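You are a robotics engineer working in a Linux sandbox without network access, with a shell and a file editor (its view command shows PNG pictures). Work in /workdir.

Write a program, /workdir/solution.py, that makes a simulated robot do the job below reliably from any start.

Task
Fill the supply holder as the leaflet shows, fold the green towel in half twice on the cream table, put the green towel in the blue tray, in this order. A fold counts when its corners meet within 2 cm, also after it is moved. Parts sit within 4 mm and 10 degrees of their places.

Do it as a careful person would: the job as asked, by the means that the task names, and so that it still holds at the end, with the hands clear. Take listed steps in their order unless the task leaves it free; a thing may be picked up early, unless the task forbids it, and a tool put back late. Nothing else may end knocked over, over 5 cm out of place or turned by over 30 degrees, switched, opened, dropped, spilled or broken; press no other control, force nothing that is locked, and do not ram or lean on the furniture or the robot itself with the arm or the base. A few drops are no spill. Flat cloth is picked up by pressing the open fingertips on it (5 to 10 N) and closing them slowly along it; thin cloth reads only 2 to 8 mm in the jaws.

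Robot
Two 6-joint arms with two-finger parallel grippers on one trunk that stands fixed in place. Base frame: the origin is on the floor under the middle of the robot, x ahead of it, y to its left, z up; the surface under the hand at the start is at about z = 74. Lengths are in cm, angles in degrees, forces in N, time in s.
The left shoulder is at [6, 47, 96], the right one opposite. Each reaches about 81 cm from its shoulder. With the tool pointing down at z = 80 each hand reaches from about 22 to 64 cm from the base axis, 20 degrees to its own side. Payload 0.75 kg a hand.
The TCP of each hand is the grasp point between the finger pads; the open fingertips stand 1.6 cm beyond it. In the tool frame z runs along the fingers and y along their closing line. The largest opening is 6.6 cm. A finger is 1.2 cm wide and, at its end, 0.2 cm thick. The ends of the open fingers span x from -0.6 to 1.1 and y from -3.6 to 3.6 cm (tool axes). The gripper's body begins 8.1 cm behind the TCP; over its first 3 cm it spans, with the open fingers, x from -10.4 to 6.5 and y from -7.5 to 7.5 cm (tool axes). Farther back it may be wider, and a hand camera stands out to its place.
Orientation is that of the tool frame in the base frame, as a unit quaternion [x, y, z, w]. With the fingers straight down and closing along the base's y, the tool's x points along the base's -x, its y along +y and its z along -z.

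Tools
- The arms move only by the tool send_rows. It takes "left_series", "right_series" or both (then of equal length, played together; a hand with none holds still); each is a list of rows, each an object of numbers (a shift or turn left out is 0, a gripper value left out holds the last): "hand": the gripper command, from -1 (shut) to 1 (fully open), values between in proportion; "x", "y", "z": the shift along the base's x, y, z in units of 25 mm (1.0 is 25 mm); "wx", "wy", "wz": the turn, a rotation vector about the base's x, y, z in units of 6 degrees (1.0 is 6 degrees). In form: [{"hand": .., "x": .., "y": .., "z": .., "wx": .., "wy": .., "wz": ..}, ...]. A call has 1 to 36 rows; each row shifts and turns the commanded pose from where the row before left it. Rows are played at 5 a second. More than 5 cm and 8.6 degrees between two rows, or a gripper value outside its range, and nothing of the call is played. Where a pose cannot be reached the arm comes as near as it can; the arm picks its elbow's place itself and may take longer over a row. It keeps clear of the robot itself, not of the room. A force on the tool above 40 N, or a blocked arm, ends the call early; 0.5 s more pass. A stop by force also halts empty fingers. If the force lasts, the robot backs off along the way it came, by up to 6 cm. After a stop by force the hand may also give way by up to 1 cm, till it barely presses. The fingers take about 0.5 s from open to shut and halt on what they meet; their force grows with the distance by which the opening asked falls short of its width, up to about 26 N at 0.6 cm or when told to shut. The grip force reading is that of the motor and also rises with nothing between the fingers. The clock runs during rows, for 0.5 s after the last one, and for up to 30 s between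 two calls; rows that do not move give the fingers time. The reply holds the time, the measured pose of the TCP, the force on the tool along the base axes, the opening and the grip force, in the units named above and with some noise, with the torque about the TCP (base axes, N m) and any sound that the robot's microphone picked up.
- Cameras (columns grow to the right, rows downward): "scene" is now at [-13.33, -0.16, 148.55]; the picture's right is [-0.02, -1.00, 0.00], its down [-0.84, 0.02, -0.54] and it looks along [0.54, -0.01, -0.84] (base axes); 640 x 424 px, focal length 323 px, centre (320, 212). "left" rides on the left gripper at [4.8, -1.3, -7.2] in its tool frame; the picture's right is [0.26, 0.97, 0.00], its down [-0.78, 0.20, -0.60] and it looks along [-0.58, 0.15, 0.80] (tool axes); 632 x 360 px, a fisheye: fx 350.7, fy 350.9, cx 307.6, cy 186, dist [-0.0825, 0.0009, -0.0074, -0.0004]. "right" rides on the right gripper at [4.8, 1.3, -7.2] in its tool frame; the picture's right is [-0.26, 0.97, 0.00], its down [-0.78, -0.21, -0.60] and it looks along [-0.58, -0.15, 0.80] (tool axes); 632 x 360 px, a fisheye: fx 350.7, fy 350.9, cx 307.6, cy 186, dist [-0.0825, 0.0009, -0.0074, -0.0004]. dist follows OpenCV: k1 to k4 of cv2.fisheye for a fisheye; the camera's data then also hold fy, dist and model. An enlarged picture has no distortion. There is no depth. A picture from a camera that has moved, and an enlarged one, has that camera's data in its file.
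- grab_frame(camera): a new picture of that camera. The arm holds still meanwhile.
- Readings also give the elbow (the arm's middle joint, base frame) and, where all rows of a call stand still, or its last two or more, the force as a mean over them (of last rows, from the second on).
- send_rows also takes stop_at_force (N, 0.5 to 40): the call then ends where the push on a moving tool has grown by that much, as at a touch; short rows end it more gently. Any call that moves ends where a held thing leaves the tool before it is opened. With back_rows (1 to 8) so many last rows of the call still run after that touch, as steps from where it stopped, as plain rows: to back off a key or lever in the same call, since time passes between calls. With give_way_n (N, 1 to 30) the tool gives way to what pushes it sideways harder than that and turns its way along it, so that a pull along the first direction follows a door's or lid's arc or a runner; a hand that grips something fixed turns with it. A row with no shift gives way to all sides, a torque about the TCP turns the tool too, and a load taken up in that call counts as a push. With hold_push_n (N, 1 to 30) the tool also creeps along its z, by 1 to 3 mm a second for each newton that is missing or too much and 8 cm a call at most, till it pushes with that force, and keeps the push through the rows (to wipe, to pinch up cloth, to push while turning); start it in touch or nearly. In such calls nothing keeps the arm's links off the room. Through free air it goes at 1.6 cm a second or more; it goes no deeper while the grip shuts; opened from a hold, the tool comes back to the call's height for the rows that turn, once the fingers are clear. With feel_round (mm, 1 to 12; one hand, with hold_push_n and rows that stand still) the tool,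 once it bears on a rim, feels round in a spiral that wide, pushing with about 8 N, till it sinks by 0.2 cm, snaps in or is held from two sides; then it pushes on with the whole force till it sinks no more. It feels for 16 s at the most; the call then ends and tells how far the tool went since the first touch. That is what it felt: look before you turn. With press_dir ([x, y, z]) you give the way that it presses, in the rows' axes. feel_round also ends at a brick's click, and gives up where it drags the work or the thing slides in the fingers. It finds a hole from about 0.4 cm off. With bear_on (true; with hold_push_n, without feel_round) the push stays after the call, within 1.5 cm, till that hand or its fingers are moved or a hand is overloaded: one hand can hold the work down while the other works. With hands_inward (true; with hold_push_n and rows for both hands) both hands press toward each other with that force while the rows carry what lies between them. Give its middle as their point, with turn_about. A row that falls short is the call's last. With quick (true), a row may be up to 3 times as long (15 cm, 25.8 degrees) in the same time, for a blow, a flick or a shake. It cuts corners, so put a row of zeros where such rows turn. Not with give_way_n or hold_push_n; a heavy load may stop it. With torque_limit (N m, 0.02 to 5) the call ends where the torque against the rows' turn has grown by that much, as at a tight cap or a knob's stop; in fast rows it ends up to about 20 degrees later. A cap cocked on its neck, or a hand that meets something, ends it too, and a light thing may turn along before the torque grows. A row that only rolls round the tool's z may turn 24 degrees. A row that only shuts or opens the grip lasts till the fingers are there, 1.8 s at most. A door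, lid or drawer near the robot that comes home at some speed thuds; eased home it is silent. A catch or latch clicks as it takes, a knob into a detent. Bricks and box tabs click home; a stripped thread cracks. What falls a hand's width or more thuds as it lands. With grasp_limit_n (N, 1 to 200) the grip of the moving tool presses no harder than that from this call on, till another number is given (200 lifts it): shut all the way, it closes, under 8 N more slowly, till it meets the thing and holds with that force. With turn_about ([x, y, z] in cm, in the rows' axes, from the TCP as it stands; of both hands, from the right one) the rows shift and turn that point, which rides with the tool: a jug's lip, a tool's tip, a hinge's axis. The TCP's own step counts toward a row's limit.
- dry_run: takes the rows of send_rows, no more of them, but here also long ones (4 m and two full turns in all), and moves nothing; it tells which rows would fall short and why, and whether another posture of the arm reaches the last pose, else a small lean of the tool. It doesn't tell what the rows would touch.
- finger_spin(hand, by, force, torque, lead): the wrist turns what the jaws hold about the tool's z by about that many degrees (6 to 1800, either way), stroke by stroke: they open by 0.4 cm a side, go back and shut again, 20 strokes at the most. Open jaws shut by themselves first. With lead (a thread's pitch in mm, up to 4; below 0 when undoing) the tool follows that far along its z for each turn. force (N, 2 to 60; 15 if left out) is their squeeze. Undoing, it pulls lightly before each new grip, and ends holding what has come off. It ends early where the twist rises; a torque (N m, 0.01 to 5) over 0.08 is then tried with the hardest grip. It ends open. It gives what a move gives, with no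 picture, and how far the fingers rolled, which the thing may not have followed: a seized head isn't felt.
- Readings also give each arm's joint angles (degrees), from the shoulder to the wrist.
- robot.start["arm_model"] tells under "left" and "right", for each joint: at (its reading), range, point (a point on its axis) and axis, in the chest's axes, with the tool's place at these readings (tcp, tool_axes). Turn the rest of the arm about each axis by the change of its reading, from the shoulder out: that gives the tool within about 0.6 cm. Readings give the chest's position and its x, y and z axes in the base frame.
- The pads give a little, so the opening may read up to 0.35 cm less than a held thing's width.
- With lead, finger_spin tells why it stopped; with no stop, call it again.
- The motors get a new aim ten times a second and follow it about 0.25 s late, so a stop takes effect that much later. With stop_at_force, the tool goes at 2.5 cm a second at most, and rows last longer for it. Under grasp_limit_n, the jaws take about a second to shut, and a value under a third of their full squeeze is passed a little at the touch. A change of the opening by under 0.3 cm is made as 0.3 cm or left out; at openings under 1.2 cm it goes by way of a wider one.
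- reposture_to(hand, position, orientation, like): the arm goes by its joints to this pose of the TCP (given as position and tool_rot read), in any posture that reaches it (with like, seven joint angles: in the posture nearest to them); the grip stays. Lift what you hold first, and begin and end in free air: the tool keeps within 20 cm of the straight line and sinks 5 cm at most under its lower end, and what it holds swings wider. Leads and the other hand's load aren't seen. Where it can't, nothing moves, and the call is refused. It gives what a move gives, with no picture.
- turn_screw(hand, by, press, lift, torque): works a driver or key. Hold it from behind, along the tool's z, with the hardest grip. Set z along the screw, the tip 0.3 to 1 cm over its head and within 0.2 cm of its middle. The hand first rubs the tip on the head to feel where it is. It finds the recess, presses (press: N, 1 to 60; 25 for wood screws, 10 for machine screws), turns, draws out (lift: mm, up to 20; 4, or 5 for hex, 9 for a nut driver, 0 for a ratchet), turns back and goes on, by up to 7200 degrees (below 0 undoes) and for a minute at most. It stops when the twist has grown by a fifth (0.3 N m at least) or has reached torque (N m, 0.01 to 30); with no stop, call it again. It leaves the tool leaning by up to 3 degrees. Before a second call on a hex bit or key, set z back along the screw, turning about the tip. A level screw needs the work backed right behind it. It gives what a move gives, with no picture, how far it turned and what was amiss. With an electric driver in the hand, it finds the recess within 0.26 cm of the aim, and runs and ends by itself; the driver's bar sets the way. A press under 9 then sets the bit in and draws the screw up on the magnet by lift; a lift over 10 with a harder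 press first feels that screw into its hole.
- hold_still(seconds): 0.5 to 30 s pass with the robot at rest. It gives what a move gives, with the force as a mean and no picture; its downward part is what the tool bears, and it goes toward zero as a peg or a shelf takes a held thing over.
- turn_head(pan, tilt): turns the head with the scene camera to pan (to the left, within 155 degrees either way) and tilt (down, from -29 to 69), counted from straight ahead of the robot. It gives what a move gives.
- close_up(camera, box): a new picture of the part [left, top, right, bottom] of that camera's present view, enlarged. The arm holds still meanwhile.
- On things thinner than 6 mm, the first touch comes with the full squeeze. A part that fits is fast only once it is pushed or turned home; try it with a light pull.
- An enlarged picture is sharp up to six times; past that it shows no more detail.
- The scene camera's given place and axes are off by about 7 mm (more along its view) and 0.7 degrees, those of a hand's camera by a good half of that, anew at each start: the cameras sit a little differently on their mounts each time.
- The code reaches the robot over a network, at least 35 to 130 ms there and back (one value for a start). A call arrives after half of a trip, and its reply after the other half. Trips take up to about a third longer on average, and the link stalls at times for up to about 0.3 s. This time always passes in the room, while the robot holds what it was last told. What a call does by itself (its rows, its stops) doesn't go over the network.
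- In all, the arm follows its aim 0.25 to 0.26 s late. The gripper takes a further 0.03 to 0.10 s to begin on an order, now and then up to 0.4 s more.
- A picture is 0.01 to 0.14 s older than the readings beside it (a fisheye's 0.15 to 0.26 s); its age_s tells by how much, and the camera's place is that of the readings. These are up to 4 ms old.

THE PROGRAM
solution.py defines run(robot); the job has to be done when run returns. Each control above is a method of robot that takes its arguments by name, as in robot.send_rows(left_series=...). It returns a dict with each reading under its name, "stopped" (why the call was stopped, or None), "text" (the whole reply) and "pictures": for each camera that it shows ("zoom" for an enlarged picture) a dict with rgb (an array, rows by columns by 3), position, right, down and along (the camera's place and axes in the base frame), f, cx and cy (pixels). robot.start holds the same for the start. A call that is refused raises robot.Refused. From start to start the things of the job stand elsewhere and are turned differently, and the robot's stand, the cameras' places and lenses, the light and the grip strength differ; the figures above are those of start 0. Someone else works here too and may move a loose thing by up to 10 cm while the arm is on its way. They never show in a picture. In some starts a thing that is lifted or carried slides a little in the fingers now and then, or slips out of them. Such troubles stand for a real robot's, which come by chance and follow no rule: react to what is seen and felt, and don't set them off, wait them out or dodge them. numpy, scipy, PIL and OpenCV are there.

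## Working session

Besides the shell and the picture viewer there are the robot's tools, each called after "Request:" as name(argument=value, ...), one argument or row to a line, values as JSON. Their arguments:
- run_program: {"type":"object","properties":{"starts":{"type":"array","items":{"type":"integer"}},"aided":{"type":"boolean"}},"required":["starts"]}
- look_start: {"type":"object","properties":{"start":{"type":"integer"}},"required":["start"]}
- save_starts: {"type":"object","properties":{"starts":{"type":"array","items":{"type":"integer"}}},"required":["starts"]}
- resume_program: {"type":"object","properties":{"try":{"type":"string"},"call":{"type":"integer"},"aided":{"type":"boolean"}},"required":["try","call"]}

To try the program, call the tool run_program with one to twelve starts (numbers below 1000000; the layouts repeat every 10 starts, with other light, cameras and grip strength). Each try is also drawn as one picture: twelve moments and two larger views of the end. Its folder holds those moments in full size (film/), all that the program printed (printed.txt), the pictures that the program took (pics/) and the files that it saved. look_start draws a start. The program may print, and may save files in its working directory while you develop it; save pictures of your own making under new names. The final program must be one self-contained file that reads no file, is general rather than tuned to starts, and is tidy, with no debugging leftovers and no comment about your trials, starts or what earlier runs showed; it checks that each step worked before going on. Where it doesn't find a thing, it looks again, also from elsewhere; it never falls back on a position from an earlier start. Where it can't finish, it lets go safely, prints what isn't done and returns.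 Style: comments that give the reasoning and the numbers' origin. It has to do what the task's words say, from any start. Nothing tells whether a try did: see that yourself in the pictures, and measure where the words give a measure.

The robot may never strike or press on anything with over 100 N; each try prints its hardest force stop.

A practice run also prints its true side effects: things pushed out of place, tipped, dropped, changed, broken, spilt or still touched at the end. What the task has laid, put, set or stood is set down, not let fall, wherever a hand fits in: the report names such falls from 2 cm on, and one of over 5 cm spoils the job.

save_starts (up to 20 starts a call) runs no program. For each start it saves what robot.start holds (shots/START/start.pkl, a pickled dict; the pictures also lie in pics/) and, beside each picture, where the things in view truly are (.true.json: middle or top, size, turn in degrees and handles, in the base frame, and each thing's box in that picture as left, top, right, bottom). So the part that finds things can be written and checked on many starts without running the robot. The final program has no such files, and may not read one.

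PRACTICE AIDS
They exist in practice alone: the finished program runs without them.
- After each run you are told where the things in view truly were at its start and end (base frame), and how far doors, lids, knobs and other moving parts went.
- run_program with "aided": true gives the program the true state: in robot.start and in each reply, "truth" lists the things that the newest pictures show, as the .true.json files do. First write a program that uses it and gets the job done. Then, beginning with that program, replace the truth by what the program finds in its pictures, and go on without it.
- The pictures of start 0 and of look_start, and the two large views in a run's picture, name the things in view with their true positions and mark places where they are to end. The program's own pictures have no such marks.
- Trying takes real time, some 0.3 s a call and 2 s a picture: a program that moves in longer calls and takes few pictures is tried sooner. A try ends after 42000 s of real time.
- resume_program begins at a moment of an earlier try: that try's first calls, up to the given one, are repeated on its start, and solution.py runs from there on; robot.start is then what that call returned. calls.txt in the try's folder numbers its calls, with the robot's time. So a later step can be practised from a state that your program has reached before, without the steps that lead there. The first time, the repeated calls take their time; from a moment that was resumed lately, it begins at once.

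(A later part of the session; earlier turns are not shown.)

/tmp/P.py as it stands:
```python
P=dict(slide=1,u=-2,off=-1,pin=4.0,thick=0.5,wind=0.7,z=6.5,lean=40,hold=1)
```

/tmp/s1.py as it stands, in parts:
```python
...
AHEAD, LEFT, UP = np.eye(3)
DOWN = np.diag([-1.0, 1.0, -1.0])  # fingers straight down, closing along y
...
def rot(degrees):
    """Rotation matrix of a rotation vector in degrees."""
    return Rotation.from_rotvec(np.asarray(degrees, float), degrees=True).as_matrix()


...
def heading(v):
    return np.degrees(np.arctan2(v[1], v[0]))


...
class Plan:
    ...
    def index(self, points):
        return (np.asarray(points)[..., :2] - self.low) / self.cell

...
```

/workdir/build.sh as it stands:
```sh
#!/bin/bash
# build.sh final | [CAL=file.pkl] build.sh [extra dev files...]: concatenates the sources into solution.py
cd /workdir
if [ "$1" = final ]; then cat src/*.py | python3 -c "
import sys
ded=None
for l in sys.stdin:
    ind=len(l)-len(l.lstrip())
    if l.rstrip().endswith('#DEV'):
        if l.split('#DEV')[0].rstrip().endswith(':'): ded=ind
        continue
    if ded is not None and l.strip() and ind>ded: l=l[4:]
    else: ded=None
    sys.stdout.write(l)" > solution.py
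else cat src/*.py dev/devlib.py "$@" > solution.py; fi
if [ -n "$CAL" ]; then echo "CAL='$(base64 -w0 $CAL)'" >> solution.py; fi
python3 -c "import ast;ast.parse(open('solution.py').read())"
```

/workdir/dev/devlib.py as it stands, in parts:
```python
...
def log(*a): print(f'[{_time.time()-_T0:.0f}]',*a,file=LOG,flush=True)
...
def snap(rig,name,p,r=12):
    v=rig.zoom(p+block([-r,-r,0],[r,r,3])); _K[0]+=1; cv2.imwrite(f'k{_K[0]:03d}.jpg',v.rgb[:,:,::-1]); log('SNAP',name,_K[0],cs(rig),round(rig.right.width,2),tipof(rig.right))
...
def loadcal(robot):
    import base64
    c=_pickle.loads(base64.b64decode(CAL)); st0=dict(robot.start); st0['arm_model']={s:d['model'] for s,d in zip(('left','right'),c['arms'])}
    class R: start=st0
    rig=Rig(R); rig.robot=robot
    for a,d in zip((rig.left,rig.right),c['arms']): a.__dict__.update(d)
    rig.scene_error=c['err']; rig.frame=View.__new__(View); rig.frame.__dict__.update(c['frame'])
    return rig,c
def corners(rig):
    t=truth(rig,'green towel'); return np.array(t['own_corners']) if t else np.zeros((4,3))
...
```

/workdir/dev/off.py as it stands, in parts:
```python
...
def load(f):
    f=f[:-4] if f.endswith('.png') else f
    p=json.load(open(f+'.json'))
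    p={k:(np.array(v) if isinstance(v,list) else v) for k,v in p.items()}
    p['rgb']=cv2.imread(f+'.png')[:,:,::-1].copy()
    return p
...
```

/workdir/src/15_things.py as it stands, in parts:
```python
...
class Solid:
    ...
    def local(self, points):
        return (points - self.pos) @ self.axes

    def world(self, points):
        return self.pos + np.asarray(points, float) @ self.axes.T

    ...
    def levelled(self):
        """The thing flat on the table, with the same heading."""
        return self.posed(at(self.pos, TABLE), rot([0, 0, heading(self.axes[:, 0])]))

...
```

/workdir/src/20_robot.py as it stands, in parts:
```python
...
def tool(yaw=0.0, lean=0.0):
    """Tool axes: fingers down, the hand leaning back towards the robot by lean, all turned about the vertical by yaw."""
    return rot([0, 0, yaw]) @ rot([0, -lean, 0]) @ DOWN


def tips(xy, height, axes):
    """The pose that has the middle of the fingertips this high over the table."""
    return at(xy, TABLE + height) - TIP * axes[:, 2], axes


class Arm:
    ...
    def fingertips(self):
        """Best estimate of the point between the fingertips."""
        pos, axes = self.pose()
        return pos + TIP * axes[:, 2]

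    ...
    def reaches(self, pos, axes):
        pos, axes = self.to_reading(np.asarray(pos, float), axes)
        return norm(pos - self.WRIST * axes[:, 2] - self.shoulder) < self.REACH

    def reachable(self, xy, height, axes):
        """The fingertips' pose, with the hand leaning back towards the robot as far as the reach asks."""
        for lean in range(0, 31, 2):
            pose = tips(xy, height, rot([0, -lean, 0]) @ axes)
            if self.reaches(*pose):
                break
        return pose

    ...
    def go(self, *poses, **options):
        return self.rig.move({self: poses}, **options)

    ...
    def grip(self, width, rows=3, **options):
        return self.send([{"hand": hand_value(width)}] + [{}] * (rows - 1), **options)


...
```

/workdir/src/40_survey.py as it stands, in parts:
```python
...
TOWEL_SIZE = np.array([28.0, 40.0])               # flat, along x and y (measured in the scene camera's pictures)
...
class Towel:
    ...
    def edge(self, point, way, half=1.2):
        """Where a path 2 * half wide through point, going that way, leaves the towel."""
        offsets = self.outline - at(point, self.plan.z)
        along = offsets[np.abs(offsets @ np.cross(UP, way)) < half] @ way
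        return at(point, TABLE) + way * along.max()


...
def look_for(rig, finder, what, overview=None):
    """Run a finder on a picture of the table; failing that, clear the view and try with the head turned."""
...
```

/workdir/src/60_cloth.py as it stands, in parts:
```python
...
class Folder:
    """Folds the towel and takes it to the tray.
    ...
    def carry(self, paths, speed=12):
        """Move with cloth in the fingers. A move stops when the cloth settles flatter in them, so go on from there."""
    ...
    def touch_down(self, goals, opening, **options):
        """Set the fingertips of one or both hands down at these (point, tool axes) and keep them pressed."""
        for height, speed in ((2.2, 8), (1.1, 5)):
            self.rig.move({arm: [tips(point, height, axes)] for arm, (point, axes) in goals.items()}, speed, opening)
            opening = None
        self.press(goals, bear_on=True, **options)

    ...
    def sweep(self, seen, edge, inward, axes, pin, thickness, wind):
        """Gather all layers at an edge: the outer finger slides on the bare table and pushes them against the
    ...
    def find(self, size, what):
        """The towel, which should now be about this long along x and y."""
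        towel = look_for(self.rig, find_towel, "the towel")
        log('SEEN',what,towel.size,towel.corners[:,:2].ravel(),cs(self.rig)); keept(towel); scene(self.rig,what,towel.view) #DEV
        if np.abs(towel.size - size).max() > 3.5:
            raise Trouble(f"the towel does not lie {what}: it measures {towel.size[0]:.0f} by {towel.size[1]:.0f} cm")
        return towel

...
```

```bash
cd /workdir && python3 - <<'E'
import cv2,numpy as np,pickle
ims=[]
for s in (374,379,370):
    d=f'runs/086_start{s}'
    R=pickle.load(open(d+'/rec.pkl','rb')); S=pickle.load(open(d+'/scn.pkl','rb'))
    row=[cv2.resize(R[i]['view']['rgb'][:,70:570,::-1],(380,274),interpolation=cv2.INTER_AREA) for i in (0,1)]
    row.append(cv2.resize(cv2.imread(d+'/k005.jpg'),(380,274),interpolation=cv2.INTER_AREA))
    row.append(cv2.resize([x for x in S if x['name']=='down'][0]['view']['rgb'][:,:,::-1],(380,274),interpolation=cv2.INTER_AREA))
    row.append(cv2.resize(R[3]['view']['rgb'][:,70:570,::-1],(380,274),interpolation=cv2.INTER_AREA))
    ims.append(np.hstack(row))
im=np.vstack(ims); im=(255*(im/255.)**0.8).astype(np.uint8)
cv2.imwrite('pics/m.png',im)
E
grep -h "SEEN\|SW\|shut\|guide\|seen\|level" runs/086_start374/log.txt | cut -c1-200 | head -16;  grep -h "SEEN\|SW\|shut\|guide\|seen\|level" runs/086_start379/log.txt | cut -c1-200 | head -16
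```

```text
[100] SEEN flat [29.16 40.39] [ 34.   19.9  37.1 -20.1  65.3 -19.   61.7  21.1] [31.8, 18.6, 74.1]+[[3.0, -40.0, 0.0], [30.7, -39.0, 0.0], [27.7, 1.0, 0.0]] max 49.6 top 74.2
[276]   level [(array([48.73, 17.3 , 74.43]), array([ -0.11,  -1.06, -85.4 ]), [-4.8, 3.4, 16.0], [0.18, 0.11, -0.04]), (array([ 51.1 , -16.61,  74.47]), array([-0.01, -0.76, 94.46]), [-2.4, -2.0, 17.
[429]   shut [(array([48.94, 17.05, 74.44]), 0.24, array([ -0.21,  -1.82, -85.4 ])), (array([ 51.35, -16.32,  74.45]), 0.24, array([-0.4 , -1.04, 94.61]))]
[610] SEEN folded once [15.66 39.97] [ 32.8  23.6  33.9 -17.6  48.  -17.   47.1  22.7] [30.7, 22.3, 74.2]+[[0.5, -40.0, 0.1], [0.8, -41.3, -0.1], [0.2, -1.3, -0.1]] max 41.3 top 75.7
[824] SEEN folded once [15.01 39.89] [ 32.9  23.6  34.1 -17.6  48.  -16.9  47.1  22.7] [30.7, 22.3, 74.1]+[[0.8, -40.0, 0.2], [1.0, -41.3, 0.0], [0.2, -1.5, 0.0]] max 41.3 top 75.4
[884]   level [(array([ 40.31, -14.52,  74.29]), array([ 1.  , -0.71,  0.75]), [-6.3, -7.1, 20.1], [0.23, 0.18, 0.01])]
[884]   SW level w 6.03 tilt 1.0 in 5.81 out -0.22 F 7.0 20.1 T -0.23
[888] REC level 0 6.03 [30.7, 22.3, 74.1]+[[0.9, -39.9, 0.2], [1.0, -41.3, 0.0], [0.2, -1.5, 0.0]] max 41.3 top 75.4
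[938]   shut [(array([ 40.86, -11.21,  74.33]), 0.48, array([ 8.87, -1.31,  0.88]))]
[938]   SW end w 0.48 tilt 8.9 in 6.33 out 5.85 F 4.8 16.9 T -0.06
[941] REC shut 1 0.48 [30.6, 21.9, 74.1]+[[3.0, -38.0, 3.2], [5.0, -39.6, 0.0], [0.2, -1.3, 0.0]] max 39.9 top 77.3
[1013]   guide [ 0.27 -0.49  0.42] [-4.4, 2.4, 10.9]
[1068]   guided [39.68 -3.68 74.5 ] [-3.3, 7.6, 8.1]
[1120]   seen [ 33.88   1.5   32.18 -18.5   47.88 -20.    48.18  -0.5 ]
[1389] SEEN folded twice [14.75 20.07] [ 33.7   1.6  31.9 -17.7  47.3 -18.1  48.2  -0.5] [31.4, 0.3, 74.1]+[[2.3, -0.4, 0.4], [0.6, 0.7, 1.1], [0.2, -1.4, 0.0]] max 2.4 top 77.8
[1548] SEEN folded twice [15.1 19.9] [ 36.4   2.   36.4 -17.3  52.  -16.2  51.5   1.2] [34.2, 0.8, 74.1]+[[2.2, 0.1, 0.1], [1.2, 0.7, 0.4], [0.2, -1.4, 0.0]] max 2.5 top 77.3
[91] SEEN flat [28.72 40.4 ] [ 28.8  17.1  34.  -22.8  61.8 -20.   56.   19.7] [27.9, 18.3, 74.1]+[[5.5, -39.7, 0.0], [33.0, -37.0, 0.0], [27.6, 2.7, 0.0]] max 49.6 top 74.2
[245]   level [(array([43.  , 15.45, 74.29]), array([ -0.61,  -0.43, -81.92]), [-4.2, 3.7, 14.9], [0.1, 0.04, 0.04]), (array([ 48.04, -18.18,  74.4 ]), array([ 0.07, -0.16, 97.81]), [-7.0, -6.0, 16.1]
[394]   shut [(array([43.31, 15.25, 74.29]), 0.36, array([ -0.62,  -1.06, -81.91])), (array([ 48.13, -17.82,  74.39]), 0.39, array([ 0.21, -0.55, 97.97]))]
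[572] SEEN folded once [15.54 40.05] [ 33.4  21.4  33.  -20.   47.  -20.1  47.6  19.8] [32.4, 22.5, 74.2]+[[-0.4, -40.1, 0.0], [0.0, -41.4, -0.1], [0.1, -1.3, -0.1]] max 41.4 top 75.7
[781] SEEN folded once [14.83 39.82] [ 33.7  21.3  33.4 -19.9  47.1 -19.8  47.9  19.6] [32.8, 22.4, 74.1]+[[-0.3, -39.9, 0.1], [-0.1, -41.1, 0.0], [0.1, -1.5, 0.0]] max 41.1 top 75.4
[844]   level [(array([ 39.76, -17.13,  74.35]), array([ 1.89, -0.4 , -0.91]), [-1.6, -0.8, 16.8], [-0.43, 0.31, -0.09])]
[844]   SW level w 6.01 tilt 1.9 in 5.8 out -0.21 F 0.8 16.8 T 0.44
[847] REC level 0 6.01 [32.8, 22.4, 74.1]+[[0.1, -39.6, 0.1], [0.3, -40.9, 0.1], [0.1, -1.5, 0.0]] max 40.9 top 75.4
[898]   shut [(array([ 40.69, -13.73,  74.44]), 0.29, array([10.43, -2.18, -1.51]))]
[898]   SW end w 0.29 tilt 10.5 in 6.36 out 6.07 F 1.9 16.9 T 0.0
[900] REC shut 1 0.29 [32.5, 22.0, 74.2]+[[4.2, -37.5, 2.1], [5.5, -38.1, 0.1], [0.3, -1.2, -0.1]] max 38.5 top 77.4
[985]   guide [ 0.29 -0.42  0.41] [-4.3, 2.9, 11.6]
[1053]   guided [39.66 -3.66 74.47] [-1.8, 5.3, 8.0]
[1123]   seen [ 34.1   0.1  31.9 -18.1  46.4 -20.   48.3  -2.6]
[1388] SEEN folded twice [14.51 20.33] [ 35.4   0.9  30.8 -19.4  45.1 -20.8  49.3  -3. ] [34.5, 2.2, 74.2]+[[1.3, -0.2, 0.5], [-0.3, -5.4, 4.0], [0.1, -1.3, -0.1]] max 6.7 top 78.2
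[1530] SEEN folded twice [14.51 20.38] [ 34.6   0.4  34.5 -20.1  48.8 -18.9  49.   -0.5] [33.7, 1.7, 74.2]+[[1.3, 0.0, 0.7], [2.2, -6.5, 4.2], [0.4, -1.3, -0.1]] max 8.0 top 78.4
```

View /workdir/pics/m.png

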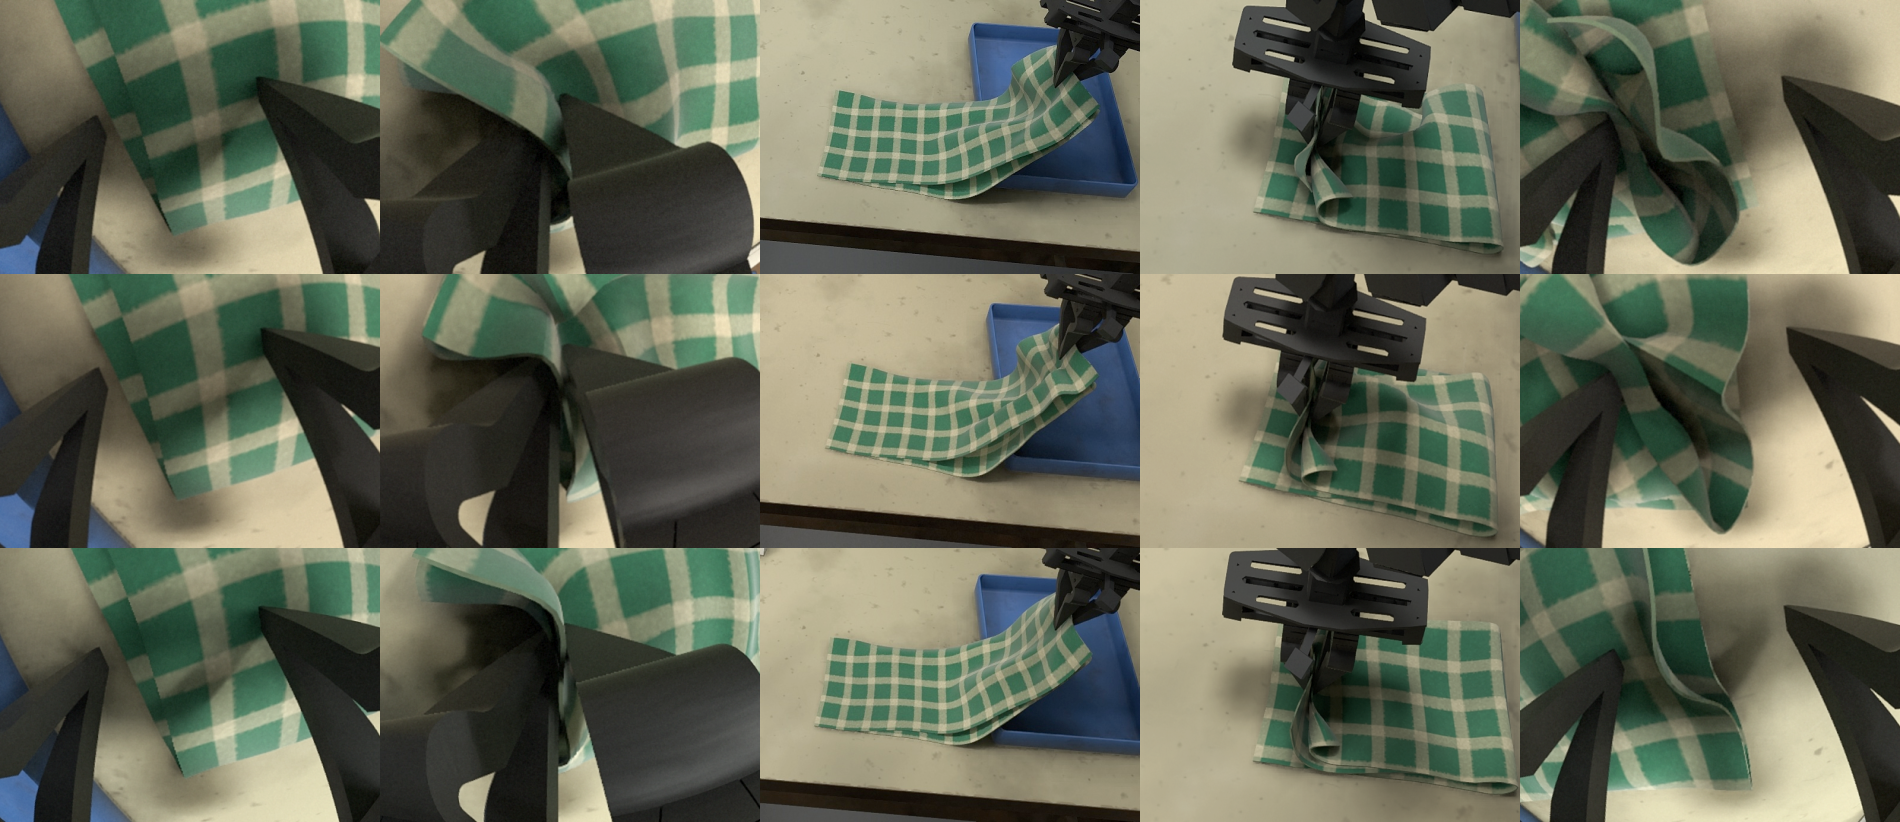

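```bash
cd /workdir && python3 - <<'E'
import glob,re,pickle,numpy as np
def C(l):
    m=re.search(r'(\[[^\[\]]*\])\+(\[\[.*\]\]) max',l); c0=np.array(eval(m.group(1))); return np.vstack([c0,c0+np.array(eval(m.group(2)))])
num=lambda s:np.array([float(x) for x in re.findall(r'-?\d+\.?\d*(?:e-?\d+)?',s)])
for d in sorted(glob.glob('runs/08[56]_*')):
    L=[l.split('] ',1)[1] for l in open(d+'/log.txt').read().split('\n') if '] ' in l]; g=lambda p,k=0:[l for l in L if p in l][k]
    S=[x for x in pickle.load(open(d+'/scn.pkl','rb')) if x['name']=='down'][0]
    hung,pin,op,fin=[C(g(k)) for k in('dragged','REC pinned','REC opened','SEEN folded twice')]
    dn=S['corners']; short=3.75 if '085' in d[:9] else 3.4
    f=fin[1]-fin[0]
    print(d[5:],'hung->down',(dn[0]-hung[0])[:2].round(1),'->pin',(pin[0]-dn[0])[:2].round(1),'->open',(op[0]-pin[0])[:2].round(1),'down',num(g('  down'))+[0,short,0],'tip pin',(num(g('   tip'))[:3]-S['tip']).round(1),'lat',f[0].round(1),'dmid',round(f[1]-.45*f[0]+short-3.75,2))
E
```

```text
085_start354 hung->down [0.1 0.1] ->pin [-0.2 -0.3] ->open [ 0.6 -0.7] down [-0.53  0.05  1.54] tip pin [ 0.   0.1 -0.9] lat 0.4 dmid -0.68
085_start355 hung->down [0.  0.1] ->pin [-0.4  0. ] ->open [ 0.4 -0.5] down [-0.3   0.04  1.61] tip pin [ 0.1 -0.  -1. ] lat 0.9 dmid 0.2
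085_start356 hung->down [0.  0.1] ->pin [0.2 0.4] ->open [0.8 0.4] down [-0.56 -0.23  1.54] tip pin [ 0.4  0.4 -0.2] lat 0.4 dmid -0.68
085_start357 hung->down [0.1 0.2] ->pin [0.6 0.7] ->open [ 0.3 -0.8] down [-0.71 -0.39  0.86] tip pin [ 0.5  0.5 -0. ] lat 0.3 dmid -1.43
085_start358 hung->down [0. 0.] ->pin [0. 0.] ->open [ 0.6 -0.6] down [-0.64 -0.04  1.5 ] tip pin [ 0.1  0.2 -1. ] lat 0.1 dmid -0.85
085_start359 hung->down [-0.1  0. ] ->pin [0.1 0. ] ->open [ 0.6 -0.6] down [-0.68 -0.04  1.54] tip pin [ 0.1  0.1 -1. ] lat 0.5 dmid -1.12
085_start360 hung->down [0.  0.1] ->pin [0.1 0.1] ->open [ 0.8 -0.6] down [-0.69  0.04  1.22] tip pin [ 0.2  0.3 -0.6] lat 0.2 dmid -0.79
085_start361 hung->down [0.1 0.1] ->pin [-0.3 -0.5] ->open [ 0.5 -0.7] down [-0.35  0.07  1.62] tip pin [ 0.1  0.1 -1.1] lat 0.6 dmid -0.87
085_start362 hung->down [0.1 0.1] ->pin [0.3 0.3] ->open [ 0.6 -0.2] down [-0.58 -0.06  1.31] tip pin [ 0.3  0.4 -0.4] lat -0.1 dmid -0.85
085_start363 hung->down [0.1 0.2] ->pin [ 0.2 -0.3] ->open [ 0.5 -0.9] down [-0.71  0.25  1.64] tip pin [-0.  0. -1.] lat -0.3 dmid -0.17
085_start364 hung->down [0.  0.1] ->pin [0.1 0. ] ->open [ 0.5 -0.8] down [-0.72  0.09  1.47] tip pin [ 0.1  0.2 -0.9] lat -0.2 dmid -0.71
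085_start367 hung->down [0.  0.1] ->pin [-0.5 -0.3] ->open [ 0.2 -1.2] down [-0.26 -0.08  1.71] tip pin [ 0.   0.1 -1.1] lat 0.9 dmid -0.3
086_start370 hung->down [0. 0.] ->pin [0.1 0. ] ->open [ 0.6 -0.6] down [-0.3  -0.03  1.66] tip pin [ 0.1  0.2 -1.1] lat 0.3 dmid -0.88
086_start371 hung->down [0.1 0.3] ->pin [ 0.1 -0.2] ->open [ 0.4 -0.9] down [-0.58  0.1   1.62] tip pin [ 0.   0.1 -0.9] lat -0.1 dmid -0.5
086_start372 hung->down [0.  0.1] ->pin [ 0.1 -0.4] ->open [ 0.4 -0.7] down [-0.58  0.17  1.74] tip pin [ 0.   0.2 -1.1] lat 0.3 dmid -0.28
086_start373 hung->down [0. 0.] ->pin [ 0.1 -0.1] ->open [ 0.5 -0.8] down [-0.42 -0.13  1.49] tip pin [ 0.1  0.2 -0.9] lat -0.1 dmid -0.7
086_start374 hung->down [0.  0.2] ->pin [-0.6  0.2] ->open [ 0.4 -0.4] down [-0.42  0.    1.63] tip pin [ 0.2 -0.2 -0.9] lat 2.3 dmid -1.78
086_start375 hung->down [0.1 0. ] ->pin [0.1 0. ] ->open [ 0.5 -0.8] down [-0.33 -0.13  1.52] tip pin [ 0.   0.2 -1. ] lat 0.3 dmid -0.48
086_start376 hung->down [0.  0.2] ->pin [ 0.  -0.3] ->open [ 0.5 -0.8] down [-0.18  0.05  1.48] tip pin [ 0.1  0.1 -0.9] lat 0.8 dmid -0.61
086_start377 hung->down [-0.1  0.8] ->pin [0.1 0. ] ->open [ 0.5 -0.7] down [-0.3  -0.19  1.15] tip pin [ 0.1  0.1 -0.6] lat 0.8 dmid -1.61
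086_start378 hung->down [0.  0.1] ->pin [0. 0.] ->open [ 0.5 -0.8] down [-0.52  0.08  1.61] tip pin [ 0.   0.1 -1.1] lat 0.3 dmid -0.78
086_start379 hung->down [0.2 0.8] ->pin [0.7 0.6] ->open [ 0.6 -0.6] down [-0.69  0.06  1.64] tip pin [ 0.1  0.1 -1. ] lat 1.3 dmid -1.13
086_start382 hung->down [0.1 0.1] ->pin [-0.4 -0.1] ->open [ 0.3 -0.4] down [-0.5   0.04  1.71] tip pin [ 0.3 -0.  -0.9] lat 0.4 dmid -0.13
086_start387 hung->down [0. 0.] ->pin [0.1 0. ] ->open [ 0.3 -0.5] down [-0.53 -0.19  1.42] tip pin [ 0.1  0.1 -0.9] lat 0.0 dmid -0.75
```

```bash
cd /workdir && cat dev/mk.sh; grep -n "" runs/086_start372/calls.txt | sed -n 148,166p | cut -c1-120; cat > dev/exp54.py <<'E'
import os
def claim(name,n):
    for i in range(n):
        try: os.mkdir(f'/tmp/claim_{name}_{i}'); return i
        except FileExistsError: pass
        except OSError: break
    return int.from_bytes(os.urandom(2),'big')%n
def run(robot):
    global P
    P=dict(dict(pin=4.6,wind=0.2,lean=30,z=(8,8,6.5,6.5,6),off=0.3,jig=0,tilt=0.5),**VARS[claim(NAME,len(VARS))]); log('VAR',P)
    rig,c=loadcal(robot); self=Folder.__new__(Folder); self.rig,self.arms=rig,(rig.left,rig.right)
    arm,guide=rig.right,rig.left
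    tray=look_for(rig,find_tray,'the tray').levelled(); square=tool(heading(tray.axes[:,0]))
    pack=self.find(TOWEL_SIZE/2,'folded twice'); ahead,left=pack.axes.T[:2]
    spot = pack.corners[0] + 1.8 * ahead - 2.2 * left
    leaning = guide.reachable(spot, 0, rot([-20, 0, 0]) @ DOWN)[1]
    guide.go(([32, 38, 98], DOWN), tips(spot, 12, leaning), tips(spot - left, 5, leaning), speed=17, opening=0)
    self.touch_down({guide: (spot, leaning)}, None, hold_push_n=8)
    end = pack.edge(pack.middle + P['off'] * ahead, -left)
    along, start = tray.local(end + P['pin'] * left)[:2]
    lean,z=P['lean'],P['z']
    lift = [(start, 2.5, min(12,lean)), (start - 1, 5.5, 0.6 * lean), (start - 3, z[0], 0.9 * lean), (10, z[1], lean)]
    def over(y, z, lean): return tips(tray.world([along, y, 0]), z, rot([-lean, 0, 0]) @ rot([0, -back, 0]) @ square)
    for back in range(0, 30, 2):
        if all(arm.reaches(*over(*point)) for point in lift): break
    self.sweep(pack, end, left, rot([0, -back, 0]) @ tool(heading(ahead)), P['pin'], P['tilt'], P['wind'])
    along = tray.local(arm.fingertips())[0]
    if P['jig']:
        arm.go(over(start-0.2,1.6,8),speed=5); arm.grip(P['jig']); arm.go(over(start-0.6,2.2,8),speed=5); arm.grip(0); snap(rig,'jigged',pack.middle,15)
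    guide.go(tips(spot, 5, leaning), tips(spot + 10 * LEFT, 14, leaning), speed=17)
    snap(rig,'freed',pack.middle,15)
    self.carry({arm: [over(*point) for point in lift]}, speed=8)
    snap(rig,'lifted',tray.pos+20*LEFT,17)
    for name,y,h in (('m1',4,z[2]),('m2',-2,z[3]),('in',-7.5,z[4])):
        self.carry({arm: [over(y,h,lean)]}, speed=10)
        snap(rig,name,tray.pos+8*LEFT,17)
E
cat > dev/t6.py <<'E'
import glob,re,sys
for n in sys.argv[1:]:
  for d in sorted(glob.glob(f'runs/{n}*')):
    L=open(d+'/log.txt').read().split('\n'); print(d,*[l[l.index('{'):].replace("'",'').replace(': ','=') for l in L if 'VAR' in l],*[re.sub(r'.*w (\S+) tilt (\S+) in (\S+) out (\S+).*',r'[w \1 tilt \2 in \3]',l) for l in L if 'SW ' in l])
    for l in L:
        m=re.search(r'(SNAP \S+|SEEN).*\+(\[\[.*\]\]) max (\S+) top (\S+) ?(\S*)',l)
        if m: c=eval(m.group(2)); print('   %-12s'%m.group(1),', '.join(' '.join('%4.1f'%v for v in r) for r in c),'=',m.group(3),m.group(5),l[:6])
E
```

```text
#!/bin/bash
# mk.sh cal exp 'python overriding P'
cd /workdir; echo "$3" > /tmp/P.py; CAL=$1 ./build.sh $2 /tmp/P.py
148:148 211.2 s send_rows
149:149 214.0 s send_rows
150:150 214.1 s close_up
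151:151 215.6 s send_rows
152:152 216.7 s send_rows
153:153 218.5 s send_rows
154:154 220.4 s send_rows
155:155 220.5 s grab_frame
156:156 223.6 s send_rows
157:157 224.4 s send_rows
158:158 224.6 s grab_frame
159:159 228.3 s send_rows
160:160 228.4 s close_up
161:161 232.1 s send_rows
162:162 232.3 s close_up
163:163 234.9 s send_rows
164:164 235.1 s close_up
165:165 238.6 s send_rows
166:166 238.7 s close_up
```

```bash
cd /workdir && sed -n 118,152p runs/086_start372/calls.txt | tr '\n' ';'; cat build.sh
```

```text
118 168.6 s send_rows;119 168.8 s grab_frame;120 169.9 s send_rows;121 170.9 s send_rows;122 175.0 s send_rows;123 175.1 s close_up;124 175.4 s close_up;125 175.7 s close_up;126 176.0 s close_up;127 180.4 s send_rows;128 180.6 s close_up;129 182.0 s send_rows;130 183.1 s send_rows;131 184.9 s send_rows;132 186.8 s send_rows;133 189.4 s send_rows;134 193.3 s send_rows;135 195.1 s send_rows;136 196.2 s hold_still;137 196.4 s grab_frame;138 197.7 s send_rows;139 198.9 s hold_still;140 199.0 s grab_frame;141 201.3 s send_rows;142 201.5 s close_up;143 201.8 s close_up;144 202.1 s close_up;145 207.2 s send_rows;146 208.3 s send_rows;147 209.3 s send_rows;148 211.2 s send_rows;149 214.0 s send_rows;150 214.1 s close_up;151 215.6 s send_rows;152 216.7 s send_rows;#!/bin/bash
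# build.sh final | [CAL=file.pkl] build.sh [extra dev files...]: concatenates the sources into solution.py
cd /workdir
if [ "$1" = final ]; then cat src/*.py | python3 -c "
import sys
ded=None
for l in sys.stdin:
    ind=len(l)-len(l.lstrip())
    if l.rstrip().endswith('#DEV'):
        if l.split('#DEV')[0].rstrip().endswith(':'): ded=ind
        continue
    if ded is not None and l.strip() and ind>ded: l=l[4:]
    else: ded=None
    sys.stdout.write(l)" > solution.py
else cat src/*.py dev/devlib.py "$@" > solution.py; fi
if [ -n "$CAL" ]; then echo "CAL='$(base64 -w0 $CAL)'" >> solution.py; fi
python3 -c "import ast;ast.parse(open('solution.py').read())"
```

```bash
cd /workdir && rm -rf /tmp/claim_*; dev/mk.sh runs/086_start372/cal.pkl dev/exp54.py "NAME='a'; VARS=[dict(z=(10,12,12.5,12,7)),dict(wind=0.7),dict(jig=1.7)]"
```

```text
(no output)
```

Request:
resume_program(
  try="086_start372",
  call=143,
  aided=true,
)

```text
start 372: the program ran to its end; ended at 237 s after 28 calls; force stops 0; side effects: gamchha is still touched; picture: runs/087_start372/film.png
truly, at the start (base frame, cm): green wire spool middle [55.9, 51.4, 75.5], turned 69.0 degrees; red wire spool middle [49.5, 28.3, 75.5], turned -66.0 degrees; black wire spool middle [38.4, 42.5, 75.5], turned -151.0 degrees; glue bottle middle [38.4, 33.8, 77.9], turned 66.0 degrees; blue fuse jar middle [33.7, 53.8, 76.1], turned 80.0 degrees; yellow grease pot middle [43.2, 53.1, 75.6], turned -28.0 degrees; green towel middle [51.9, 0.5, 74.1], its own corners [[34.6, 18.9, 74.1], [40.8, -20.7, 74.1], [68.3, -17.5, 74.1], [62.1, 22.1, 74.1]], 100% lying open; cream table top [65.0, 1.5, 74.0], turned -90.0 degrees; towel tray top [50.0, -33.0, 74.4], turned -90.0 degrees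; blue tray middle [50.0, -33.0, 75.7], turned -90.0 degrees
truly, at the end (base frame, cm): green wire spool middle [55.9, 51.4, 75.5], turned 69.0 degrees; red wire spool middle [49.5, 28.3, 75.5], turned -66.0 degrees; black wire spool middle [38.4, 42.5, 75.5], turned -151.0 degrees; glue bottle middle [38.4, 33.8, 77.9], turned 66.0 degrees; blue fuse jar middle [33.7, 53.8, 76.1], turned 80.0 degrees; yellow grease pot middle [43.2, 53.1, 75.6], turned -28.0 degrees; green towel middle [46.8, -36.7, 76.9], its own corners [[41.3, -27.9, 74.5], [41.3, -28.1, 74.8], [41.1, -28.0, 75.5], [41.1, -29.7, 74.5]], 19% lying open; cream table top [65.0, 1.5, 74.0], turned -90.0 degrees; towel tray top [50.0, -33.0, 74.4], turned -90.0 degrees; blue tray middle [50.0, -33.0, 75.7], turned -90.0 degrees
```

Request:
resume_program(
  try="086_start372",
  call=143,
  aided=true,
)

```text
start 372: the program ran to its end; ended at 236 s after 28 calls; force stops 0; side effects: gamchha is still touched; picture: runs/088_start372/film.png
truly, at the start (base frame, cm): green wire spool middle [55.9, 51.4, 75.5], turned 69.0 degrees; red wire spool middle [49.5, 28.3, 75.5], turned -66.0 degrees; black wire spool middle [38.4, 42.5, 75.5], turned -151.0 degrees; glue bottle middle [38.4, 33.8, 77.9], turned 66.0 degrees; blue fuse jar middle [33.7, 53.8, 76.1], turned 80.0 degrees; yellow grease pot middle [43.2, 53.1, 75.6], turned -28.0 degrees; green towel middle [51.9, 0.5, 74.1], its own corners [[34.6, 18.9, 74.1], [40.8, -20.7, 74.1], [68.3, -17.5, 74.1], [62.1, 22.1, 74.1]], 100% lying open; cream table top [65.0, 1.5, 74.0], turned -90.0 degrees; towel tray top [50.0, -33.0, 74.4], turned -90.0 degrees; blue tray middle [50.0, -33.0, 75.7], turned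 -90.0 degrees
truly, at the end (base frame, cm): green wire spool middle [55.9, 51.4, 75.5], turned 69.0 degrees; red wire spool middle [49.5, 28.3, 75.5], turned -66.0 degrees; black wire spool middle [38.4, 42.5, 75.5], turned -151.0 degrees; glue bottle middle [38.4, 33.8, 77.9], turned 66.0 degrees; blue fuse jar middle [33.7, 53.8, 76.1], turned 80.0 degrees; yellow grease pot middle [43.2, 53.1, 75.6], turned -28.0 degrees; green towel middle [46.8, -35.2, 76.3], its own corners [[41.5, -25.2, 74.5], [41.6, -25.5, 74.8], [41.0, -26.3, 75.8], [41.3, -27.0, 74.5]], 21% lying open; cream table top [65.0, 1.5, 74.0], turned -90.0 degrees; towel tray top [50.0, -33.0, 74.4], turned -90.0 degrees; blue tray middle [50.0, -33.0, 75.7], turned -90.0 degrees
```

Request:
resume_program(
  try="086_start372",
  call=143,
  aided=true,
)

```text
start 372: the program ran to its end; ended at 241 s after 33 calls; force stops 0; side effects: gamchha is still touched; picture: runs/089_start372/film.png
truly, at the start (base frame, cm): green wire spool middle [55.9, 51.4, 75.5], turned 69.0 degrees; red wire spool middle [49.5, 28.3, 75.5], turned -66.0 degrees; black wire spool middle [38.4, 42.5, 75.5], turned -151.0 degrees; glue bottle middle [38.4, 33.8, 77.9], turned 66.0 degrees; blue fuse jar middle [33.7, 53.8, 76.1], turned 80.0 degrees; yellow grease pot middle [43.2, 53.1, 75.6], turned -28.0 degrees; green towel middle [51.9, 0.5, 74.1], its own corners [[34.6, 18.9, 74.1], [40.8, -20.7, 74.1], [68.3, -17.5, 74.1], [62.1, 22.1, 74.1]], 100% lying open; cream table top [65.0, 1.5, 74.0], turned -90.0 degrees; towel tray top [50.0, -33.0, 74.4], turned -90.0 degrees; blue tray middle [50.0, -33.0, 75.7], turned -90.0 degrees
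truly, at the end (base frame, cm): green wire spool middle [55.9, 51.4, 75.5], turned 69.0 degrees; red wire spool middle [49.5, 28.3, 75.5], turned -66.0 degrees; black wire spool middle [38.4, 42.5, 75.5], turned -151.0 degrees; glue bottle middle [38.4, 33.8, 77.9], turned 66.0 degrees; blue fuse jar middle [33.7, 53.8, 76.1], turned 80.0 degrees; yellow grease pot middle [43.2, 53.1, 75.6], turned -28.0 degrees; green towel middle [46.8, -35.4, 76.4], its own corners [[41.2, -25.8, 74.6], [41.2, -26.1, 74.8], [41.4, -26.0, 75.6], [41.2, -27.4, 74.5]], 22% lying open; cream table top [65.0, 1.5, 74.0], turned -90.0 degrees; towel tray top [50.0, -33.0, 74.4], turned -90.0 degrees; blue tray middle [50.0, -33.0, 75.7], turned -90.0 degrees
```

```bash
cd /workdir; ls -d /tmp/claim_*; python3 dev/t6.py 087 088 089; ls -l --time-style=full-iso runs/08[789]*/log.txt
```

```text
/tmp/claim_a_0
/tmp/claim_a_1
/tmp/claim_a_2
runs/087_start372 {pin=4.6, wind=0.2, lean=30, z=(10, 12, 12.5, 12, 7), off=0.3, jig=0, tilt=0.5} [w 5.32 tilt 4.0 in 4.68] [w 0.92 tilt 7.5 in 4.84]
   SEEN          0.4  0.1  0.2,  0.6 -0.2  1.4,  0.5 -1.4 -0.1 = 1.9  [1458]
   SNAP freed    0.3  0.2  0.2,  0.5 -0.1  1.3,  0.5 -1.3 -0.1 = 1.8 0.92 [1730]
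   SNAP lifted   0.3  0.2  0.2,  0.4 -0.2  1.3,  0.4 -1.4 -0.1 = 1.8 0.32 [1793]
   SNAP m1       0.3 -0.2  0.2,  0.3 -0.2  0.4,  0.2 -1.4  0.0 = 1.4 0.32 [1823]
   SNAP m2       0.0 -0.1  0.3, -0.2 -0.1  1.1, -0.1 -1.8  0.0 = 2.0 0.32 [1848]
   SNAP in       0.0 -0.2  0.3, -0.2 -0.1  1.0, -0.2 -1.8  0.0 = 2.0 0.32 [1874]
runs/088_start372 {pin=4.6, wind=0.7, lean=30, z=(8, 8, 6.5, 6.5, 6), off=0.3, jig=0, tilt=0.5} [w 5.3 tilt 4.3 in 4.69] [w 1.06 tilt 8.7 in 5.31]
   SEEN          0.4  0.1  0.2,  0.6 -0.2  1.4,  0.5 -1.4 -0.1 = 1.9  [10] S
   SNAP freed    0.3  0.2  0.1,  0.4 -0.3  1.1,  0.4 -1.4 -0.1 = 1.6 1.06 [274] 
   SNAP lifted   0.3  0.0  0.2,  0.0 -0.7  1.1,  0.2 -1.5 -0.1 = 1.5 0.34 [326] 
   SNAP m1       0.3  0.0  0.2,  0.0 -0.6  0.8,  0.2 -1.5 -0.1 = 1.5 0.34 [357] 
   SNAP m2       0.0 -0.1  0.1, -0.5 -5.1 -2.0, -0.2  0.0 -2.2 = 5.5 0.34 [385] 
   SNAP in       0.1 -0.3  0.3, -0.5 -1.1  1.3, -0.2 -1.8  0.0 = 1.8 0.34 [409] 
runs/089_start372 {pin=4.6, wind=0.2, lean=30, z=(8, 8, 6.5, 6.5, 6), off=0.3, jig=1.7, tilt=0.5} [w 5.32 tilt 4.4 in 4.57] [w 0.76 tilt 8.1 in 4.8]
   SEEN          0.4  0.1  0.2,  0.6 -0.2  1.4,  0.5 -1.4 -0.1 = 1.9  [12] S
   SNAP jigged   0.3  0.2  0.2,  0.4 -0.2  1.0,  0.3 -1.3 -0.1 = 1.6 0.34 [352] 
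   SNAP freed    0.3  0.2  0.2,  0.5  0.1  1.1,  0.4 -1.4  0.0 = 1.9 0.34 [380] 
   SNAP lifted   0.3  0.2  0.2,  0.5  0.0  1.1,  0.4 -1.5  0.0 = 1.9 0.34 [425] 
   SNAP m1       0.2  0.2  0.2,  0.5  0.1  0.6,  0.2 -1.5  0.0 = 1.7 0.34 [450] 
   SNAP m2       0.1 -0.1  0.3,  0.1 -3.7  0.3,  0.2  0.0 -1.9 = 4.3 0.34 [473] 
   SNAP in       0.0 -0.3  0.2,  0.2 -0.2  1.0,  0.0 -1.6 -0.1 = 1.8 0.34 [501] 
-rw-r--r-- 1 agent agent 1821 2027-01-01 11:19:18.574430305 +0000 runs/087_start372/log.txt
-rw-r--r-- 1 agent agent 1797 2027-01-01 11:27:52.810426867 +0000 runs/088_start372/log.txt
-rw-r--r-- 1 agent agent 1927 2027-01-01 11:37:38.282005743 +0000 runs/089_start372/log.txt
```

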